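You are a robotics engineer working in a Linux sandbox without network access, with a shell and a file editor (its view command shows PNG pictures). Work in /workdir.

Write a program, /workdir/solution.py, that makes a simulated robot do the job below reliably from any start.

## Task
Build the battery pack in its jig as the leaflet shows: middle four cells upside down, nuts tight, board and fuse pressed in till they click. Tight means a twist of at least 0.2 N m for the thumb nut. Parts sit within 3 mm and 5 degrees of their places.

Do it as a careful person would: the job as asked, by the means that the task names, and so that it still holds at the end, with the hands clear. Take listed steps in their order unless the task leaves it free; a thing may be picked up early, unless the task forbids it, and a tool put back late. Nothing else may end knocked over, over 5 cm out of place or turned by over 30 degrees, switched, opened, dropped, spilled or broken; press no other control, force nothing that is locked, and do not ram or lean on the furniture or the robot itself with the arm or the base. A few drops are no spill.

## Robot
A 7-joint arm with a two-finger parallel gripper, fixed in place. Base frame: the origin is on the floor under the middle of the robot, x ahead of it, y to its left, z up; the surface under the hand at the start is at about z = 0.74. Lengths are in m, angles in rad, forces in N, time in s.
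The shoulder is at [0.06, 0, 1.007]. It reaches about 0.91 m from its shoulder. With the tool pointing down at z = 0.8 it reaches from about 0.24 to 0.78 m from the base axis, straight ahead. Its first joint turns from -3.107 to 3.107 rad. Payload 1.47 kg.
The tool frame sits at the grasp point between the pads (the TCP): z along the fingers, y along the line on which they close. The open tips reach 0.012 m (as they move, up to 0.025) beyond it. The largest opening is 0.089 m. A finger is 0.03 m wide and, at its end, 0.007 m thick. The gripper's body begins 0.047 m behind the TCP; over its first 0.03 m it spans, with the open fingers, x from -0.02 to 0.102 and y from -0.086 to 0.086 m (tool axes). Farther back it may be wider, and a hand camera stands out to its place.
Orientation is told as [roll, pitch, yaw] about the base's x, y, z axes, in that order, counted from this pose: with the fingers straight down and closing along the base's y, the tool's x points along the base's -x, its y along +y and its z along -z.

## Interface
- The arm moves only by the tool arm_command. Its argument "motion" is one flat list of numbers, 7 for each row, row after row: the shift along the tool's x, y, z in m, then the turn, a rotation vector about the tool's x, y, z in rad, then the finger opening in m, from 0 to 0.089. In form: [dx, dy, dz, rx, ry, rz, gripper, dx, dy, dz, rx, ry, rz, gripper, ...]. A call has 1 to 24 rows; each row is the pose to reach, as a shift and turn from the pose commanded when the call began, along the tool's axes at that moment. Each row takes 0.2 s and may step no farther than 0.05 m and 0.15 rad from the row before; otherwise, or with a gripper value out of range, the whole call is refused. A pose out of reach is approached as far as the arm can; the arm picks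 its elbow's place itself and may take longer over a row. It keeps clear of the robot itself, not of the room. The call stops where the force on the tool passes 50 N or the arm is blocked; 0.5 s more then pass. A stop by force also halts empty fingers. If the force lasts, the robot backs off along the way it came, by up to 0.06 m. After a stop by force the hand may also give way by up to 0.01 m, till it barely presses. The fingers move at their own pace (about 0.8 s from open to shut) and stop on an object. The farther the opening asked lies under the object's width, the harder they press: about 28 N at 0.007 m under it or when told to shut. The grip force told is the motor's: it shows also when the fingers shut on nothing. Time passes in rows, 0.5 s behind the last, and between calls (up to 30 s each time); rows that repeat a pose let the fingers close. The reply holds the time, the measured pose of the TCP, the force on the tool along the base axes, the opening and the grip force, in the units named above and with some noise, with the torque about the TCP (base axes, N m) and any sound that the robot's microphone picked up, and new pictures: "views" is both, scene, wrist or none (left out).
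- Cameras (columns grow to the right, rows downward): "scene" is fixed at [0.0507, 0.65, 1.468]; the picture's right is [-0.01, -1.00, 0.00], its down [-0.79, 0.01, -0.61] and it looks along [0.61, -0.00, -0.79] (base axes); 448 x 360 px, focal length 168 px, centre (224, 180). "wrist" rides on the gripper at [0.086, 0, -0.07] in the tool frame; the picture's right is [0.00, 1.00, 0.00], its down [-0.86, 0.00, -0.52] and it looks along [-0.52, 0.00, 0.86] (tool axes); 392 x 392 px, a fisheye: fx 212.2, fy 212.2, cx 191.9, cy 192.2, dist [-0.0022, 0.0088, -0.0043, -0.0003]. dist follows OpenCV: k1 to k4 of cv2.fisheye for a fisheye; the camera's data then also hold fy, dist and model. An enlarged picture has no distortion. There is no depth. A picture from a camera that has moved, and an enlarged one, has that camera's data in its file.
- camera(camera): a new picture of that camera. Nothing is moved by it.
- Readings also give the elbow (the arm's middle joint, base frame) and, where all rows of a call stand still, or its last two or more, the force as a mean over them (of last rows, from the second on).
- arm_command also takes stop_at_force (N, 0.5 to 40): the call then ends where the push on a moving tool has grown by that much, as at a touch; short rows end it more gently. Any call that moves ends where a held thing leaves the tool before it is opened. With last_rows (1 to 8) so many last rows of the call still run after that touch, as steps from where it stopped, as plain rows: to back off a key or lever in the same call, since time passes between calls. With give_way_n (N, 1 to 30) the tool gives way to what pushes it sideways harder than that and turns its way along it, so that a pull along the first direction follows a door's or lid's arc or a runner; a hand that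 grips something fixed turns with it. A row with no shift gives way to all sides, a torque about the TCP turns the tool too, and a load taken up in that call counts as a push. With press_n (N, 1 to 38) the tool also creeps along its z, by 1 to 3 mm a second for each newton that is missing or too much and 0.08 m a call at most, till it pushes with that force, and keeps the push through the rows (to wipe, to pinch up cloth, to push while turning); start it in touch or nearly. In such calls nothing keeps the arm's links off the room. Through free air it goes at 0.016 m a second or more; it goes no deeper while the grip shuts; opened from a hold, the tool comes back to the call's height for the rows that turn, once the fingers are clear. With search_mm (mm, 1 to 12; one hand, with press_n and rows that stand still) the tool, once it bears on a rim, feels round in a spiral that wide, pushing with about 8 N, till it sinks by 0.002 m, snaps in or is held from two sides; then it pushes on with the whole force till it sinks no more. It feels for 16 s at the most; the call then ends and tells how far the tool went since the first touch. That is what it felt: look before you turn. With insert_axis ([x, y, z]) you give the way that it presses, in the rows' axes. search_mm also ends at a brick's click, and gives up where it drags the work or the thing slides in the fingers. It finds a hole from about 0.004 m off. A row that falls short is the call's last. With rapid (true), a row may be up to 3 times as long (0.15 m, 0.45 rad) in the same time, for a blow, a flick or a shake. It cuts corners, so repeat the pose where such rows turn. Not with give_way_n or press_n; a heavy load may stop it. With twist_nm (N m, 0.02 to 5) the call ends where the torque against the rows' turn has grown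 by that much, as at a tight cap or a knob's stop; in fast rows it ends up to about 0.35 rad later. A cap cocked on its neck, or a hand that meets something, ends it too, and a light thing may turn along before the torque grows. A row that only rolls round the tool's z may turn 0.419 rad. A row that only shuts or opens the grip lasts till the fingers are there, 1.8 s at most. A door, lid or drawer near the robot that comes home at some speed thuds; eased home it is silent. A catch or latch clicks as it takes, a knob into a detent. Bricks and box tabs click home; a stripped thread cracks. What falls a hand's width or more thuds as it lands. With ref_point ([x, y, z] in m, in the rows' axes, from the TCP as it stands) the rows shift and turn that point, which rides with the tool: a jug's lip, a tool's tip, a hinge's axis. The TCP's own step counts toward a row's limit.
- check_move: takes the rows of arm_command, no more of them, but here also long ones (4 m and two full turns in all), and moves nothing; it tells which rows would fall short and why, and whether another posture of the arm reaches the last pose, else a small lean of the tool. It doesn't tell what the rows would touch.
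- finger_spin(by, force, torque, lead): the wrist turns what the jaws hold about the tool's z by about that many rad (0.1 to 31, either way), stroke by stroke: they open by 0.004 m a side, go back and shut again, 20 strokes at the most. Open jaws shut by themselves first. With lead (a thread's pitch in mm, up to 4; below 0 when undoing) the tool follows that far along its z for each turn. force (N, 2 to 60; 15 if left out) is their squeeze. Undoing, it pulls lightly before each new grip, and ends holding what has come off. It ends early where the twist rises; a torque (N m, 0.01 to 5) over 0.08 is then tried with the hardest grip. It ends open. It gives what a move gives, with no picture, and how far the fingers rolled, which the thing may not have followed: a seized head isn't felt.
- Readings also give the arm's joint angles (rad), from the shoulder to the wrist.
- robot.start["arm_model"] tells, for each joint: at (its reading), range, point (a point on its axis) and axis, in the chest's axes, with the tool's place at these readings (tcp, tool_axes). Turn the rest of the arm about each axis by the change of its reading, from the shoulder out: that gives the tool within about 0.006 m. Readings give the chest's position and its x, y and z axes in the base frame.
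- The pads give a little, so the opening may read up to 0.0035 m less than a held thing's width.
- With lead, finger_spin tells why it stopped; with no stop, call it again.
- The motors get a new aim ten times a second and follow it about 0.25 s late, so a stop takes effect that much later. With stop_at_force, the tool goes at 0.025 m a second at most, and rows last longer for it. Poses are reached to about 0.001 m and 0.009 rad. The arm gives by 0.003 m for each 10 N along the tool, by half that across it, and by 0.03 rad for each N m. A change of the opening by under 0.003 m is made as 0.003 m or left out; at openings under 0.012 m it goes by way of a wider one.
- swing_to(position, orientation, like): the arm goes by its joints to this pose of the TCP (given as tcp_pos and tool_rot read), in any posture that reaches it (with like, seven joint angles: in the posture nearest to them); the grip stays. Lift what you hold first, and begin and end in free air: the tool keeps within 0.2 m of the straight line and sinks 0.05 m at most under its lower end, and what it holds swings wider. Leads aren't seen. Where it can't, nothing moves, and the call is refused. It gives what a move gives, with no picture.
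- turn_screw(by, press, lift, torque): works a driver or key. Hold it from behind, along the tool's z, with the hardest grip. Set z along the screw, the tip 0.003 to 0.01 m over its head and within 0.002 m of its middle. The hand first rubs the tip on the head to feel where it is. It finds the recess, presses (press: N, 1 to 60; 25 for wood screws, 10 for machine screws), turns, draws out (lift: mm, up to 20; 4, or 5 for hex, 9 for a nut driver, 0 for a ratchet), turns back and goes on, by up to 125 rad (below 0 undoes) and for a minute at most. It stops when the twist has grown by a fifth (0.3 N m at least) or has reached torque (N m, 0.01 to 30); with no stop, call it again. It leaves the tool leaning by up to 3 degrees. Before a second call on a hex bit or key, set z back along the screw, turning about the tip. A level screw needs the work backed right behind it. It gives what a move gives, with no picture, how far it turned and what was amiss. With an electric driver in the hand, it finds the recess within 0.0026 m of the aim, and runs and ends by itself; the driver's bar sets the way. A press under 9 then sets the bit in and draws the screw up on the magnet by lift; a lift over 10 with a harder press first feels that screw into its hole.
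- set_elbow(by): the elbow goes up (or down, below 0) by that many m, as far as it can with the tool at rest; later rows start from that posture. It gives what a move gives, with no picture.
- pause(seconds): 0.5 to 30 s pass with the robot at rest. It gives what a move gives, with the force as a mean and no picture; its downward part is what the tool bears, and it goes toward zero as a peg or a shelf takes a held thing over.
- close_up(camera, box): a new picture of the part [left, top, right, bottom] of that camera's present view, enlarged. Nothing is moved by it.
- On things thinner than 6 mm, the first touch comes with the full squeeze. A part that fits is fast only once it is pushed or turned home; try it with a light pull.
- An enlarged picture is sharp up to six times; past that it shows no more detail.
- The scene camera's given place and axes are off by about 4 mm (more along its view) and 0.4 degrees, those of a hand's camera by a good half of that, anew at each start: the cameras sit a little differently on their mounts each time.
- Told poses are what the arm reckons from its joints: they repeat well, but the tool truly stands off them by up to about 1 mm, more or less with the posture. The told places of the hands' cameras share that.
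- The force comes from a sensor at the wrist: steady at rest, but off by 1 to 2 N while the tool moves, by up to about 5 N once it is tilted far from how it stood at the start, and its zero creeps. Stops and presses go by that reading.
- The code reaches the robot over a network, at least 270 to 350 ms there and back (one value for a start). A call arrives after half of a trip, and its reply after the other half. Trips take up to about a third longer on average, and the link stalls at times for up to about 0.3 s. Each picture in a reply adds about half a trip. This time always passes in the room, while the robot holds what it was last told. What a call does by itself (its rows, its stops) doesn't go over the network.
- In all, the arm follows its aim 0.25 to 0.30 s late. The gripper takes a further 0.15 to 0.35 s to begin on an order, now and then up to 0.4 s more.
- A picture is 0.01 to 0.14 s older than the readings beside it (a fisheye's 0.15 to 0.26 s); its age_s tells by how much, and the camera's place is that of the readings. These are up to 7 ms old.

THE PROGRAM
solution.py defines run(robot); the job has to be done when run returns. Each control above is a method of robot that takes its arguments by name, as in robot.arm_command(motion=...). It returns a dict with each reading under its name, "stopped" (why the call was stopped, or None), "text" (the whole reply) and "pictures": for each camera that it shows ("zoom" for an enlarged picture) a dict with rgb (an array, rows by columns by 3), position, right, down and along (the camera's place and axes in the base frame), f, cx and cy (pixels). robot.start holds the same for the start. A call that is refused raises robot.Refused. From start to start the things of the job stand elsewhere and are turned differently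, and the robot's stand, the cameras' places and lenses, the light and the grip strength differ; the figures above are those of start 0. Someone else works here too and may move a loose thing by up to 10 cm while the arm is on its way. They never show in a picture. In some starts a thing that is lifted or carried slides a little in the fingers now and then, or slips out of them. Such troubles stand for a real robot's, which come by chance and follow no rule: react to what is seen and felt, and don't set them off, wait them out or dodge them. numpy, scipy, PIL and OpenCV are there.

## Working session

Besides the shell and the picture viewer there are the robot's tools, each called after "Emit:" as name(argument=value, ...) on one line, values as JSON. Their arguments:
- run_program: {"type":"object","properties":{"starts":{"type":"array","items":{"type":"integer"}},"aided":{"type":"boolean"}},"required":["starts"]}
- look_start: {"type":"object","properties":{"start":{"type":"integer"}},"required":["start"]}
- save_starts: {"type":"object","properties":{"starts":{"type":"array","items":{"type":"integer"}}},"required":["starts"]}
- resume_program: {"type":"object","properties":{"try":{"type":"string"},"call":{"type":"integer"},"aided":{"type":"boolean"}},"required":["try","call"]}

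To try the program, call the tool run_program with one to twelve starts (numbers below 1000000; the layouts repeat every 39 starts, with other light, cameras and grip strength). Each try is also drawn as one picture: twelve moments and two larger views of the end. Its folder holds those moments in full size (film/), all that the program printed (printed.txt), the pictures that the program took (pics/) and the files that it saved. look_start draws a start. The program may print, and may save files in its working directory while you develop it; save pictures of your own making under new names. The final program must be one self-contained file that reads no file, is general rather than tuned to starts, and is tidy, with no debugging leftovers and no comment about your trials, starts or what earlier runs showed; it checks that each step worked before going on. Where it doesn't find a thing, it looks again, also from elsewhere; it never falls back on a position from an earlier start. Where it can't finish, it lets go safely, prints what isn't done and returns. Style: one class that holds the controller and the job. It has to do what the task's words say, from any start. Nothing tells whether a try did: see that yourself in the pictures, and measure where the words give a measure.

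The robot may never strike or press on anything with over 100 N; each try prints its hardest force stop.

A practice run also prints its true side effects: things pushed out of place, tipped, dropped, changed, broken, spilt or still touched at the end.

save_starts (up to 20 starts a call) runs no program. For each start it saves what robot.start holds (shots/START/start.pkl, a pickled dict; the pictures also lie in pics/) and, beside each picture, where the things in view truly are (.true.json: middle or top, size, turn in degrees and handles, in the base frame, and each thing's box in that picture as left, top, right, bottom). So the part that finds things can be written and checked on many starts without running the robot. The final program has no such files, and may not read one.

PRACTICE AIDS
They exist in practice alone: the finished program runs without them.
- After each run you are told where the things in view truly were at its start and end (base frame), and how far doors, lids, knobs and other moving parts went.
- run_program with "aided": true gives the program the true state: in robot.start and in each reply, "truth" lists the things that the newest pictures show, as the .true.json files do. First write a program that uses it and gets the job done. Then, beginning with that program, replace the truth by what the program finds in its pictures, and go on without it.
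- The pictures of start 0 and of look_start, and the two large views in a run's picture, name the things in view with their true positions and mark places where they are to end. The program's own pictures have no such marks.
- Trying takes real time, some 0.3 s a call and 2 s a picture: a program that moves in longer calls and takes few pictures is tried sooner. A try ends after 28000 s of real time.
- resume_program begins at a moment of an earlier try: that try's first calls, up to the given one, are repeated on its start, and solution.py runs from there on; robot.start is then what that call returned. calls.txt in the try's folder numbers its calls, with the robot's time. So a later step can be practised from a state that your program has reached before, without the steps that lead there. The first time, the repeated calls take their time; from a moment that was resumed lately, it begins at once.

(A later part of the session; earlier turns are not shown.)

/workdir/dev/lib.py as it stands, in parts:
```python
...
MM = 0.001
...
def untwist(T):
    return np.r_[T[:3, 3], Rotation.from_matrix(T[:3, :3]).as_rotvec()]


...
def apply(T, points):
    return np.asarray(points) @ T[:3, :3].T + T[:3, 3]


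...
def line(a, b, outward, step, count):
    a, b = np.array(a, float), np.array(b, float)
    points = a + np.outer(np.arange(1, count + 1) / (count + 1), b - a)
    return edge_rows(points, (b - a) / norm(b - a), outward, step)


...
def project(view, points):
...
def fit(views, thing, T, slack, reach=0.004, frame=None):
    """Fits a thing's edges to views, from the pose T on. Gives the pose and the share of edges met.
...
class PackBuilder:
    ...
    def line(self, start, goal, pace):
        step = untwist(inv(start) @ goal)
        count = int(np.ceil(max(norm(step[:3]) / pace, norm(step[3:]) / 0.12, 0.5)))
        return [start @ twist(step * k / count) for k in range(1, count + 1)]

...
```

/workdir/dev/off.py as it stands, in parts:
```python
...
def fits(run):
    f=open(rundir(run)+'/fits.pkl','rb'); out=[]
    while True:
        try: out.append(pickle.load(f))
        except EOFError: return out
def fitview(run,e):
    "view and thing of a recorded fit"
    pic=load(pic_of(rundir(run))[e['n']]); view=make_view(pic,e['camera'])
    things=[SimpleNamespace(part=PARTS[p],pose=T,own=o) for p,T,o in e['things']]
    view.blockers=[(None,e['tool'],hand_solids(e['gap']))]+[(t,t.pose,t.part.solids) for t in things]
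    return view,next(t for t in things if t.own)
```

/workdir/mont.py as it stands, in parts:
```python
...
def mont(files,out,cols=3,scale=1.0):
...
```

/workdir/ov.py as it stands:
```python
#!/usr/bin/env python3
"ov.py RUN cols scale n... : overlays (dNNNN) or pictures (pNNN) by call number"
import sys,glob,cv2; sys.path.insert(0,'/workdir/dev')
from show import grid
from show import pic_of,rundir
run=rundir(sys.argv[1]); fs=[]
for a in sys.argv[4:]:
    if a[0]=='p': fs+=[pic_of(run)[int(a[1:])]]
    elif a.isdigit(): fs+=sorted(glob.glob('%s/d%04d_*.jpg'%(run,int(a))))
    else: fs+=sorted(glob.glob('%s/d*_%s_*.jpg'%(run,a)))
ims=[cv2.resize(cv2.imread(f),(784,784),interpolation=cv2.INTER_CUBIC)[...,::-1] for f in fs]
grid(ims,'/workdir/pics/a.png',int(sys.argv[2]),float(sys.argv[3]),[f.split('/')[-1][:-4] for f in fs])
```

Emit:
resume_program(try="011_start0", call=379, aided=true)

```text
start 0: the program ran to its end; ended at 956 s after 140 calls; force stops 0; side effects: cp cell1 on the floor; picture: runs/013_start0/film.png
truly, at the start (base frame, m): round cell middle [0.093, 0.596, 0.779], turned -106.0 degrees; round cell middle [0.127, 0.572, 0.779], turned -59.0 degrees; round cell middle [0.162, 0.547, 0.779], turned -12.0 degrees; round cell middle [0.196, 0.522, 0.779], turned -105.0 degrees; round cell middle [0.118, 0.63, 0.779], turned -58.0 degrees; round cell middle [0.152, 0.606, 0.779], turned -11.0 degrees; round cell middle [0.186, 0.581, 0.779], turned -104.0 degrees; round cell middle [0.22, 0.556, 0.779], turned -57.0 degrees; round cell middle [0.143, 0.664, 0.779], turned -10.0 degrees; round cell middle [0.177, 0.64, 0.779], turned -103.0 degrees; round cell middle [0.211, 0.615, 0.779], turned -56.0 degrees;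 round cell middle [0.245, 0.59, 0.779], turned -9.0 degrees; upper cell holder middle [0.539, 0.018, 0.747], turned 132.0 degrees; long copper strip middle [0.378, 0.516, 0.75], turned 134.0 degrees; short copper strip middle [0.393, 0.2, 0.75], turned -179.0 degrees; clamp lid middle [0.566, 0.155, 0.76], turned -38.0 degrees
truly, at the end (base frame, m): round cell middle [0.331, 0.899, 0.751], turned 54.0 degrees; round cell middle [0.36, 0.436, 0.789], turned -105.0 degrees; round cell middle [0.449, 0.347, 0.789], turned -55.0 degrees; round cell middle [0.541, 0.466, 0.75], turned 41.0 degrees; round cell middle [0.396, 0.4, 0.789], turned 48.0 degrees; round cell middle [0.583, 0.403, 0.751], turned -141.0 degrees; round cell middle [0.378, 0.418, 0.789], turned -12.0 degrees; upper cell holder middle [0.396, 0.383, 0.819], turned -45.0 degrees; long copper strip middle [0.378, 0.401, 0.834], turned -45.0 degrees; short copper strip middle [0.431, 0.348, 0.834], turned -45.0 degrees; clamp lid middle [0.396, 0.384, 0.829], turned -45.0 degrees; thumb nut middle [0.217, 0.444, 0.747], turned 161.0 degrees; thumb nut middle [0.265, 0.329, 0.747], turned -65.0 degrees; fused circuit board middle [0.405, 0.375, 0.841], turned -45.0 degrees; flat fuse middle [0.54, 0.477, 0.761], turned 35.0 degrees; lower cell holder middle [0.396, 0.383, 0.794], turned -45.0 degrees
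s 15 [0.398, 0.3813, 0.8756] [-0.6, -1.0, 1.5] ['chest axes: [[1.0, 0.0, 0.0], [0.0, 1.0, 0.0], [0.0, 0.0, 1.0]]', "stopped in row 6: the force on the tool changed by as much as was asked; the commanded pose now lies on the row's line, as far along as the tool got"]
   press 28 [0.3982, 0.382, 0.8754] [-1.1, -1.4, 3.0] ['chest axes: [[1.0, 0.0, 0.0001], [0.0, 1.0, 0.0001], [-0.0001, -0.0001, 1.0]]', "stopped in row 10: the force on the tool changed by as much as was asked; the commanded pose now lies on the row's line, as far along as the tool got"]
  [465] arm_command [0.4002, 0.3842, 0.8744] F [-0.1, -0.4, 2.8] gap 0.0 {'stopped': 'stopped in row 12: the force on the tool changed by as much as was asked; t', 'heard': 'snap'}
   press 40 [0.4002, 0.3842, 0.8744] [-0.1, -0.4, 2.8] ['heard: snap', "stopped in row 12: the force on the tool changed by as much as was asked; the commanded pose now lies on the row's line, as far along as the tool got"]
  [467] sits circuit board share 0.83 change [0.8 0.8 0.2] [-0.  0. -0.] at [0.4052 0.3743 0.8408] | vs fused circui [ 0.2  0.3 -0.2] tilt 0
== step 20 fuse call 467 t 846.0
  [477] hold fuse share 0.81 change [-3.3 -0.   4.8] [-0.4 -7.9  0.1] at [0.451  0.147  0.8727] | vs flat fuse [-5.  -1.  -5.3] tilt 87
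  REFUSED 497 swing_to it found no way there; nothing moved
   insert fuse drop 0.0 short 0.0059
  [505] arm_command [0.4317, 0.3471, 0.8697] F [2.6, -9.0, 9.5] gap 0.0191 {'the tool went since the first touch': [0.0, 0.0009, -0.003]}
   searched 0.0028
  [510] sits fuse share 0.12 change [0.3 0.3 0. ] [-0.  0.  0.] at [0.415  0.3636 0.849 ] | vs fused circui [ 11.  -10.4   8. ] tilt 0
   press 15 [0.4159, 0.3636, 0.8703] [-0.2, -0.7, 1.8] ['chest axes: [[1.0, 0.0, 0.0], [0.0, 1.0, 0.0], [0.0, 0.0, 1.0]]', "stopped in row 7: the force on the tool changed by as much as was asked; the commanded pose now lies on the row's line, as far along as the tool got"]
   press 28 [0.4158, 0.3638, 0.8703] [-0.9, -0.9, 2.2] ['chest axes: [[1.0, 0.0, 0.0], [0.0, 1.0, 0.0], [0.0, 0.0, 1.0]]', "stopped in row 10: the force on the tool changed by as much as was asked; the commanded pose now lies on the row's line, as far along as the tool got"]
   press 40 [0.416, 0.3639, 0.8702] [-1.3, -1.9, 4.5] ['chest axes: [[1.0, 0.0, 0.0001], [0.0, 1.0, 0.0001], [-0.0001, -0.0001, 1.0]]', "stopped in row 13: the force on the tool changed by as much as was asked; the commanded pose now lies on the row's line, as far along as the tool got"]
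```

```bash
cd /workdir; grep -i "board\|fuse" runs/013_start0/fits.txt | cut -c1-190; grep -v "press " runs/013_start0/printed.txt | sed -n '10,22p' | cut -c1-250; grep -E '^(45[3-9]|46[0-6]|50[3-9]) ' runs/013_start0/log.txt | sed -E "s/'joint angles.*\]//; s/'last': \[[^]]*\]//; s/'stopped': .*got\"/STOP/" | cut -c1-230; ls runs/013_start0/d*.jpg | tail -14
```

```text
  [442] measure circuit board share 1.00 change [-0.4 -0.2  0. ] [ 0. -0. -0.] at [0.7658 0.2986 0.7494] | vs fused circui [-0.2  0.6  0.4] tilt 0
  [448] hold circuit board share 0.88 change [ 0.2  0.  -0.3] [-0.  0.  0.] at [0.7559 0.2947 0.8844] | vs fused circui [-1.1  0.7 -0.6] tilt 0
  [452] hold circuit board share 0.86 change [-0.  -0.  -0.1] [ 0. -0.  0.] at [0.4043 0.3731 0.8608] | vs fused circui [-0.7  0.1 -0.2] tilt 0
  [459] sits circuit board share 0.73 change [0.2 0.8 0.1] [-0.   0.   0.3] at [0.4046 0.3743 0.8406] | vs fused circui [-0.4  0.3 -1.4] tilt 0
  [467] sits circuit board share 0.83 change [0.8 0.8 0.2] [-0.  0. -0.] at [0.4052 0.3743 0.8408] | vs fused circui [ 0.2  0.3 -0.2] tilt 0
  [471] measure fuse share 1.00 change [-2.2 -0.3 -0. ] [ 0.  -0.   4.2] at [0.4554 0.148  0.7421] | vs flat fuse [-0.6  0.   0.1] tilt 87
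  [477] hold fuse share 0.81 change [-3.3 -0.   4.8] [-0.4 -7.9  0.1] at [0.451  0.147  0.8727] | vs flat fuse [-5.  -1.  -5.3] tilt 87
  [482] hold fuse share 0.77 change [-1.2 -0.1  0.3] [0.  3.5 0. ] at [0.6006 0.2812 0.8014]
  [491] measure fuse share 0.86 change [ 0.6 -0.1  0. ] [-0.   0.   1.3] at [0.6037 0.2872 0.7421] | vs flat fuse [-0.3  1.2  0.1] tilt 87
  [497] hold fuse share 0.79 change [-0.8  0.  -1.3] [-0.8  0.7  0.1] at [0.6031 0.2866 0.8776] | vs flat fuse [-0.9  0.6 -0.4] tilt 87
  [501] hold fuse share 0.72 change [-0.  0. -0.] [-0.  0.  0.] at [0.4143 0.3638 0.8636] | vs flat fuse [-0.7 -0.2 -0.4] tilt 2
  [510] sits fuse share 0.12 change [0.3 0.3 0. ] [-0.  0.  0.] at [0.415  0.3636 0.849 ] | vs fused circui [ 11.  -10.4   8. ] tilt 0
== step 19 circuit board call 438 t 794.8
   insert circuit board drop 0.0 short 0.0003
  [459] sits circuit board share 0.73 change [0.2 0.8 0.1] [-0.   0.   0.3] at [0.4046 0.3743 0.8406] | vs fused circui [-0.4  0.3 -1.4] tilt 0
  [465] arm_command [0.4002, 0.3842, 0.8744] F [-0.1, -0.4, 2.8] gap 0.0 {'stopped': 'stopped in row 12: the force on the tool changed by as much as was asked; t', 'heard': 'snap'}
  [467] sits circuit board share 0.83 change [0.8 0.8 0.2] [-0.  0. -0.] at [0.4052 0.3743 0.8408] | vs fused circui [ 0.2  0.3 -0.2] tilt 0
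== step 20 fuse call 467 t 846.0
  [477] hold fuse share 0.81 change [-3.3 -0.   4.8] [-0.4 -7.9  0.1] at [0.451  0.147  0.8727] | vs flat fuse [-5.  -1.  -5.3] tilt 87
  REFUSED 497 swing_to it found no way there; nothing moved
   insert fuse drop 0.0 short 0.0059
  [505] arm_command [0.4317, 0.3471, 0.8697] F [2.6, -9.0, 9.5] gap 0.0191 {'the tool went since the first touch': [0.0, 0.0009, -0.003]}
   searched 0.0028
  [510] sits fuse share 0.12 change [0.3 0.3 0. ] [-0.  0.  0.] at [0.415  0.3636 0.849 ] | vs fused circui [ 11.  -10.4   8. ] tilt 0
453 arm_command {'rows': 1, } -> {'t': 821.8, 'tcp_pos': [0.3938, 0.3838, 0.8865], 'tool_rot': [0.0, 0.171, 2.358], 'contact_force': [-0.7, -0.7, 0.7], 'finger_gap': 0.0261, 'gripper_force': 27.6, }
454 arm_command {'rows': 4, } -> {'t': 823.5, 'tcp_pos': [0.3935, 0.384, 0.8866], 'tool_rot': [0.0, 0.171, 2.36], 'contact_force': [-0.5, -0.8, 0.3], 'finger_gap': 0.0261, 'gripper_force': 27.1, }
455 arm_command {'stop_at_force': 6, 'rows': 6, } -> {'t': 825.6, 'tcp_pos': [0.3938, 0.3842, 0.8707], 'tool_rot': [0.0, 0.171, 2.36], 'contact_force': [-0.4, -0.6, 0.5], 'finger_gap': 0.0261, 'gripper_force': 27.1, }
456 arm_command {'rows': 1, } -> {'t': 827.1, 'tcp_pos': [0.3937, 0.3842, 0.8709], 'tool_rot': [0.0, 0.171, 2.36], 'contact_force': [-0.4, -0.8, 0.7], 'mean force': [-0.47, -0.8, 0.68], 'finger_gap': 0.032, 'gripper_force': 0.1, }
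457 arm_command {'rows': 2, } -> {'t': 828.5, 'tcp_pos': [0.394, 0.3848, 0.8913], 'tool_rot': [-0.002, 0.171, 2.36], 'contact_force': [-0.3, -0.8, 0.5], 'finger_gap': 0.032, 'gripper_force': 0.0, }
458 arm_command {'rows': 2, } -> {'t': 829.8, 'tcp_pos': [0.3935, 0.384, 0.931], 'tool_rot': [-0.002, 0.171, 2.36], 'contact_force': [-0.3, -0.8, 0.8], 'finger_gap': 0.0499, 'gripper_force': 0.0, }
459 close_up {'camera': 'wrist', 'box': [122, 109, 258, 246]} -> {'2.63 times; it has an f, cx and cy of its own': ''}
460 arm_command {'rows': 1, } -> {'t': 832.1, 'tcp_pos': [0.3936, 0.3841, 0.9305], 'tool_rot': [0.0, 0.171, 2.36], 'contact_force': [-0.3, -0.9, 0.9], 'mean force': [-0.34, -0.9, 0.76], 'finger_gap': 0.0, 'gripper_force': 21.5, }
461 arm_command {'rows': 2, } -> {'t': 833.4, 'tcp_pos': [0.3972, 0.3818, 0.8948], 'tool_rot': [-0.002, 0.005, 2.36], 'contact_force': [-0.6, -0.9, 0.8], 'finger_gap': 0.0, 'gripper_force': 22.2, }
462 arm_command {'stop_at_force': 4, 'rows': 11, } -> {STOP}
463 arm_command {'stop_at_force': 15, 'rows': 12, } -> {STOP}
464 arm_command {'stop_at_force': 28, 'rows': 12, } -> {STOP}
465 arm_command {'stop_at_force': 40, 'rows': 12, } -> {STOP}
466 arm_command {'rows': 2, } -> {'t': 846.0, 'tcp_pos': [0.3996, 0.3827, 0.9034], 'tool_rot': [-0.009, 0.0, 2.351], 'contact_force': [-0.5, -0.9, 0.6], 'finger_gap': 0.0, 'gripper_force': 22.2, }
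503 arm_command {'rows': 4, } -> {'t': 909.9, 'tcp_pos': [0.4311, 0.3464, 0.8808], 'tool_rot': [-0.019, -0.505, 2.358], 'contact_force': [-0.2, -0.8, 1.1], 'finger_gap': 0.0191, 'gripper_force': 27.8, }
504 arm_command {'stop_at_force': 6, 'rows': 5, } -> {STOP}
505 arm_command {'press_n': 8, 'search_mm': 4, 'insert_axis': [0.48293202409169633, 0.015760990069940195, 0.8755159914580156], 'rows': 5, } -> {'t': 929.4, 'tcp_pos': [0.4317, 0.3471, 0.8697], 'tool_rot': [-0.017, -0.515, 2.354], 
506 arm_command {'rows': 1, } -> {'t': 932.3, 'tcp_pos': [0.4316, 0.347, 0.8712], 'tool_rot': [-0.015, -0.517, 2.354], 'contact_force': [-0.2, -0.5, 1.3], 'mean force': [-0.5, -0.61, 1.5], 'finger_gap': 0.025, 'gripper_force': 0.0
507 arm_command {'rows': 3, } -> {'t': 933.8, 'tcp_pos': [0.4266, 0.3533, 0.8856], 'tool_rot': [-0.017, -0.517, 2.354], 'contact_force': [-0.4, -0.7, 0.9], 'finger_gap': 0.025, 'gripper_force': 0.0, }
508 arm_command {'rows': 1, } -> {'t': 934.9, 'tcp_pos': [0.4313, 0.3467, 0.8898], 'tool_rot': [-0.015, -0.517, 2.354], 'contact_force': [0.0, -1.1, 1.3], 'finger_gap': 0.025, 'gripper_force': 0.1, }
509 arm_command {'rows': 2, } -> {'t': 936.9, 'tcp_pos': [0.4315, 0.3468, 0.9289], 'tool_rot': [-0.015, -0.517, 2.354], 'contact_force': [-0.4, -0.6, 1.1], 'finger_gap': 0.0499, 'gripper_force': 0.1, }
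runs/013_start0/d0432_hold_0.jpg
runs/013_start0/d0438_sits_0.jpg
runs/013_start0/d0442_measure_0.jpg
runs/013_start0/d0448_hold_0.jpg
runs/013_start0/d0452_hold_0.jpg
runs/013_start0/d0459_sits_0.jpg
runs/013_start0/d0467_sits_0.jpg
runs/013_start0/d0471_measure_0.jpg
runs/013_start0/d0477_hold_0.jpg
runs/013_start0/d0482_hold_0.jpg
runs/013_start0/d0491_measure_0.jpg
runs/013_start0/d0497_hold_0.jpg
runs/013_start0/d0501_hold_0.jpg
runs/013_start0/d0510_sits_0.jpg
```

```bash
cd /workdir && ./ov.py 13 3 0.66 467 477 491 497 501 510; grep -E '^(46[2-5]|504) ' runs/013_start0/log.txt | sed -E "s/'joint angles.*\]//; s/'stopped': .*got\"/STOP/" | cut -c1-330
```

```text
462 arm_command {'stop_at_force': 4, 'rows': 11, 'last': [0.0, -0.0, 0.03, 0.0, 0.0, -0.0, 0.0]} -> {STOP}
463 arm_command {'stop_at_force': 15, 'rows': 12, 'last': [-0.0001, 0.0, 0.024, -0.0, -0.0, 0.0, 0.0]} -> {STOP}
464 arm_command {'stop_at_force': 28, 'rows': 12, 'last': [-0.0, 0.0001, 0.024, -0.0, -0.0, 0.0, 0.0]} -> {STOP}
465 arm_command {'stop_at_force': 40, 'rows': 12, 'last': [-0.0, 0.0001, 0.024, 0.0, 0.0, -0.0, 0.0]} -> {STOP}
504 arm_command {'stop_at_force': 6, 'rows': 5, 'last': [0.0065, 0.0002, 0.0118, 0.0, -0.0, 0.0, 0.011]} -> {STOP}
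```

View /workdir/pics/a.png

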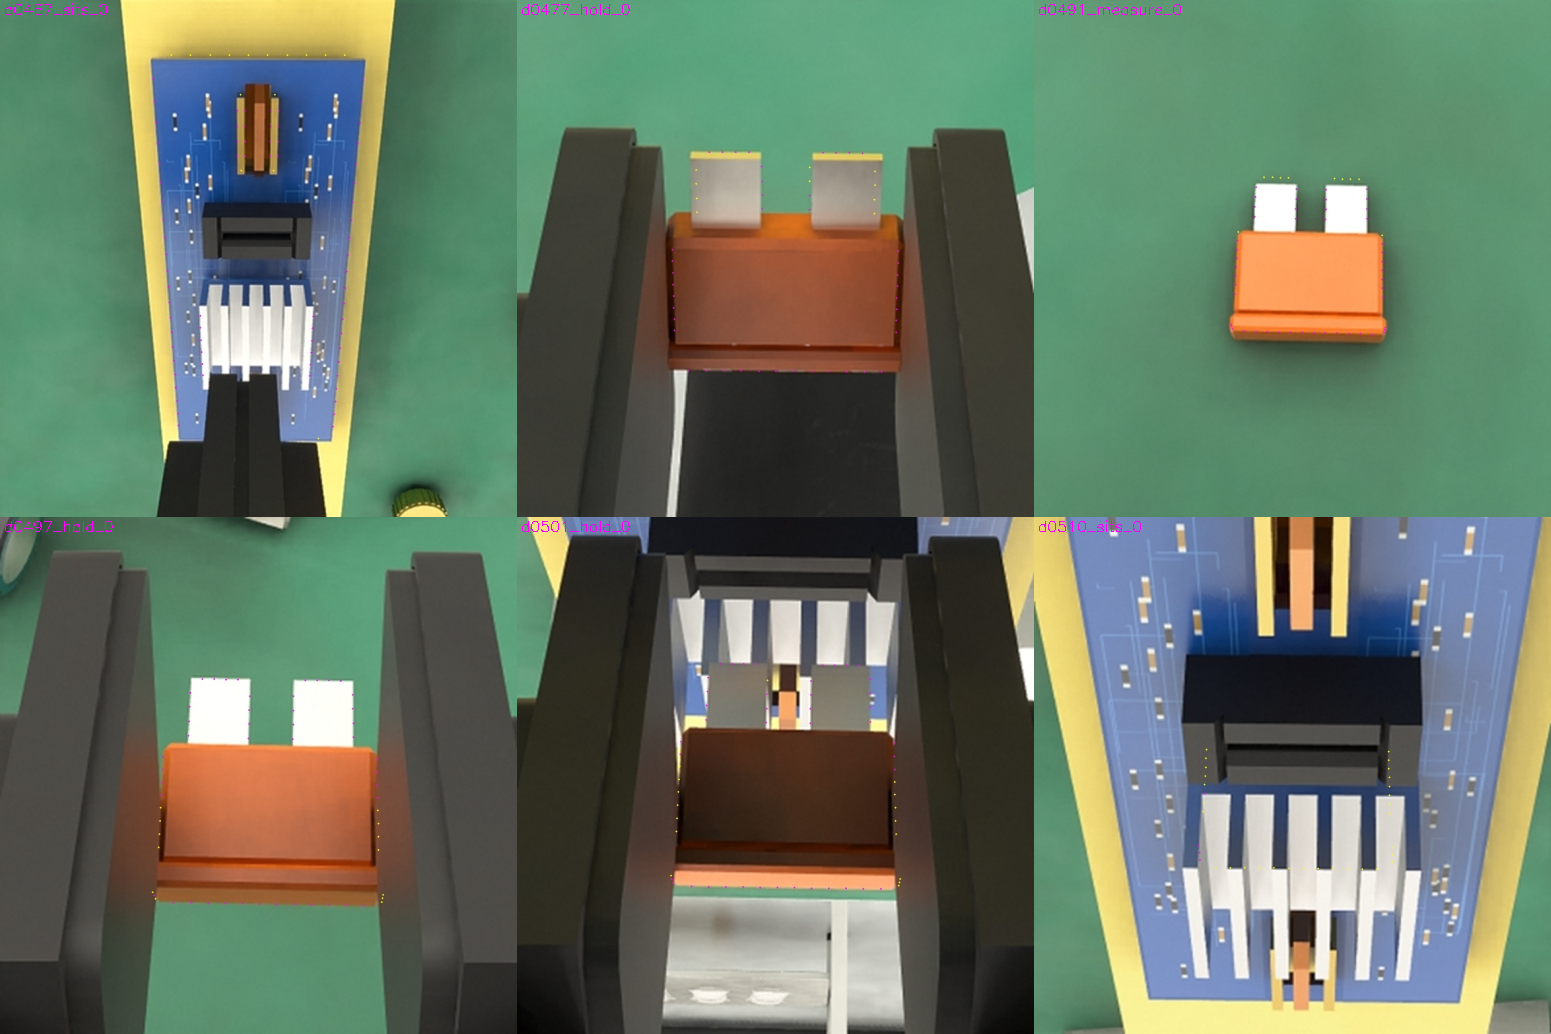

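```bash
cd /workdir/dev && cat > t9.py <<'E'
from off import *
F={e['n']:e for e in fits(13)}
def ortho(view,T,x0,x1,y0,y1,z,s=25,axes='xy'):
    u,v=np.meshgrid(np.arange(x0,x1,1/s),np.arange(y0,y1,1/s),indexing='ij')
    P=np.stack([u,v,np.full_like(u,z)],-1) if axes=='xy' else np.stack([np.full_like(u,z),v,u],-1)
    im=cv2.remap(view.image,project(view,apply(T,P*MM)).astype(np.float32),None,cv2.INTER_CUBIC).clip(0,1)
    im=(im**0.6*255).astype(np.uint8)
    for k in range(int(np.ceil(x0)),int(x1)):
        r=int((k-x0)*s); cv2.line(im,(0,r),(14 if k%5 else 30,r),(255,0,255)); 
        if k%5==0: cv2.putText(im,str(k),(32,r+4),0,0.45,(255,0,255))
    for k in range(int(np.ceil(y0)),int(y1)):
        c=int((k-y0)*s); cv2.line(im,(c,0),(c,14 if k%5 else 30),(255,0,255))
        if k%5==0: cv2.putText(im,str(k),(c-6,44),0,0.45,(255,0,255))
    return im
ims=[]
view,t=fitview(13,F[467]); T,sh=fit([view],t,F[467]['T'],[.002,.002,.0002,.002,.002,.02],0.002); print(sh,untwist(inv(F[467]['before'])@T)*1000)
ims.append(ortho(view,T,5,24,-15,15,14.8))
v2,_=fitview(13,F[510]); T2,sh=fit([v2],t,T,[.002,.002,.0002,.002,.002,.02],0.002); print(sh,untwist(inv(T)@T2)*1000)
ims.append(ortho(v2,T,5,24,-15,15,14.8))
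for n in (471,491):
    view,t=fitview(13,F[n]); print(apply(inv(F[n]['T']),view.camera[:3,3]))
    ims.append(ortho(view,F[n]['T'],-2,22,-15,15,-2.0,axes='zy'))
mont(ims,'/workdir/pics/a.png',2,1.0)
E
python3 t9.py
```

```text
1.0 [-0.863  1.178  0.303 -0.976 -0.148 -1.909]
0.9574468085106383 [-0.642 -1.181  0.045  0.026  0.019  0.137]
[-0.159  0.006 -0.069]
[-0.193  0.002  0.06 ]
```

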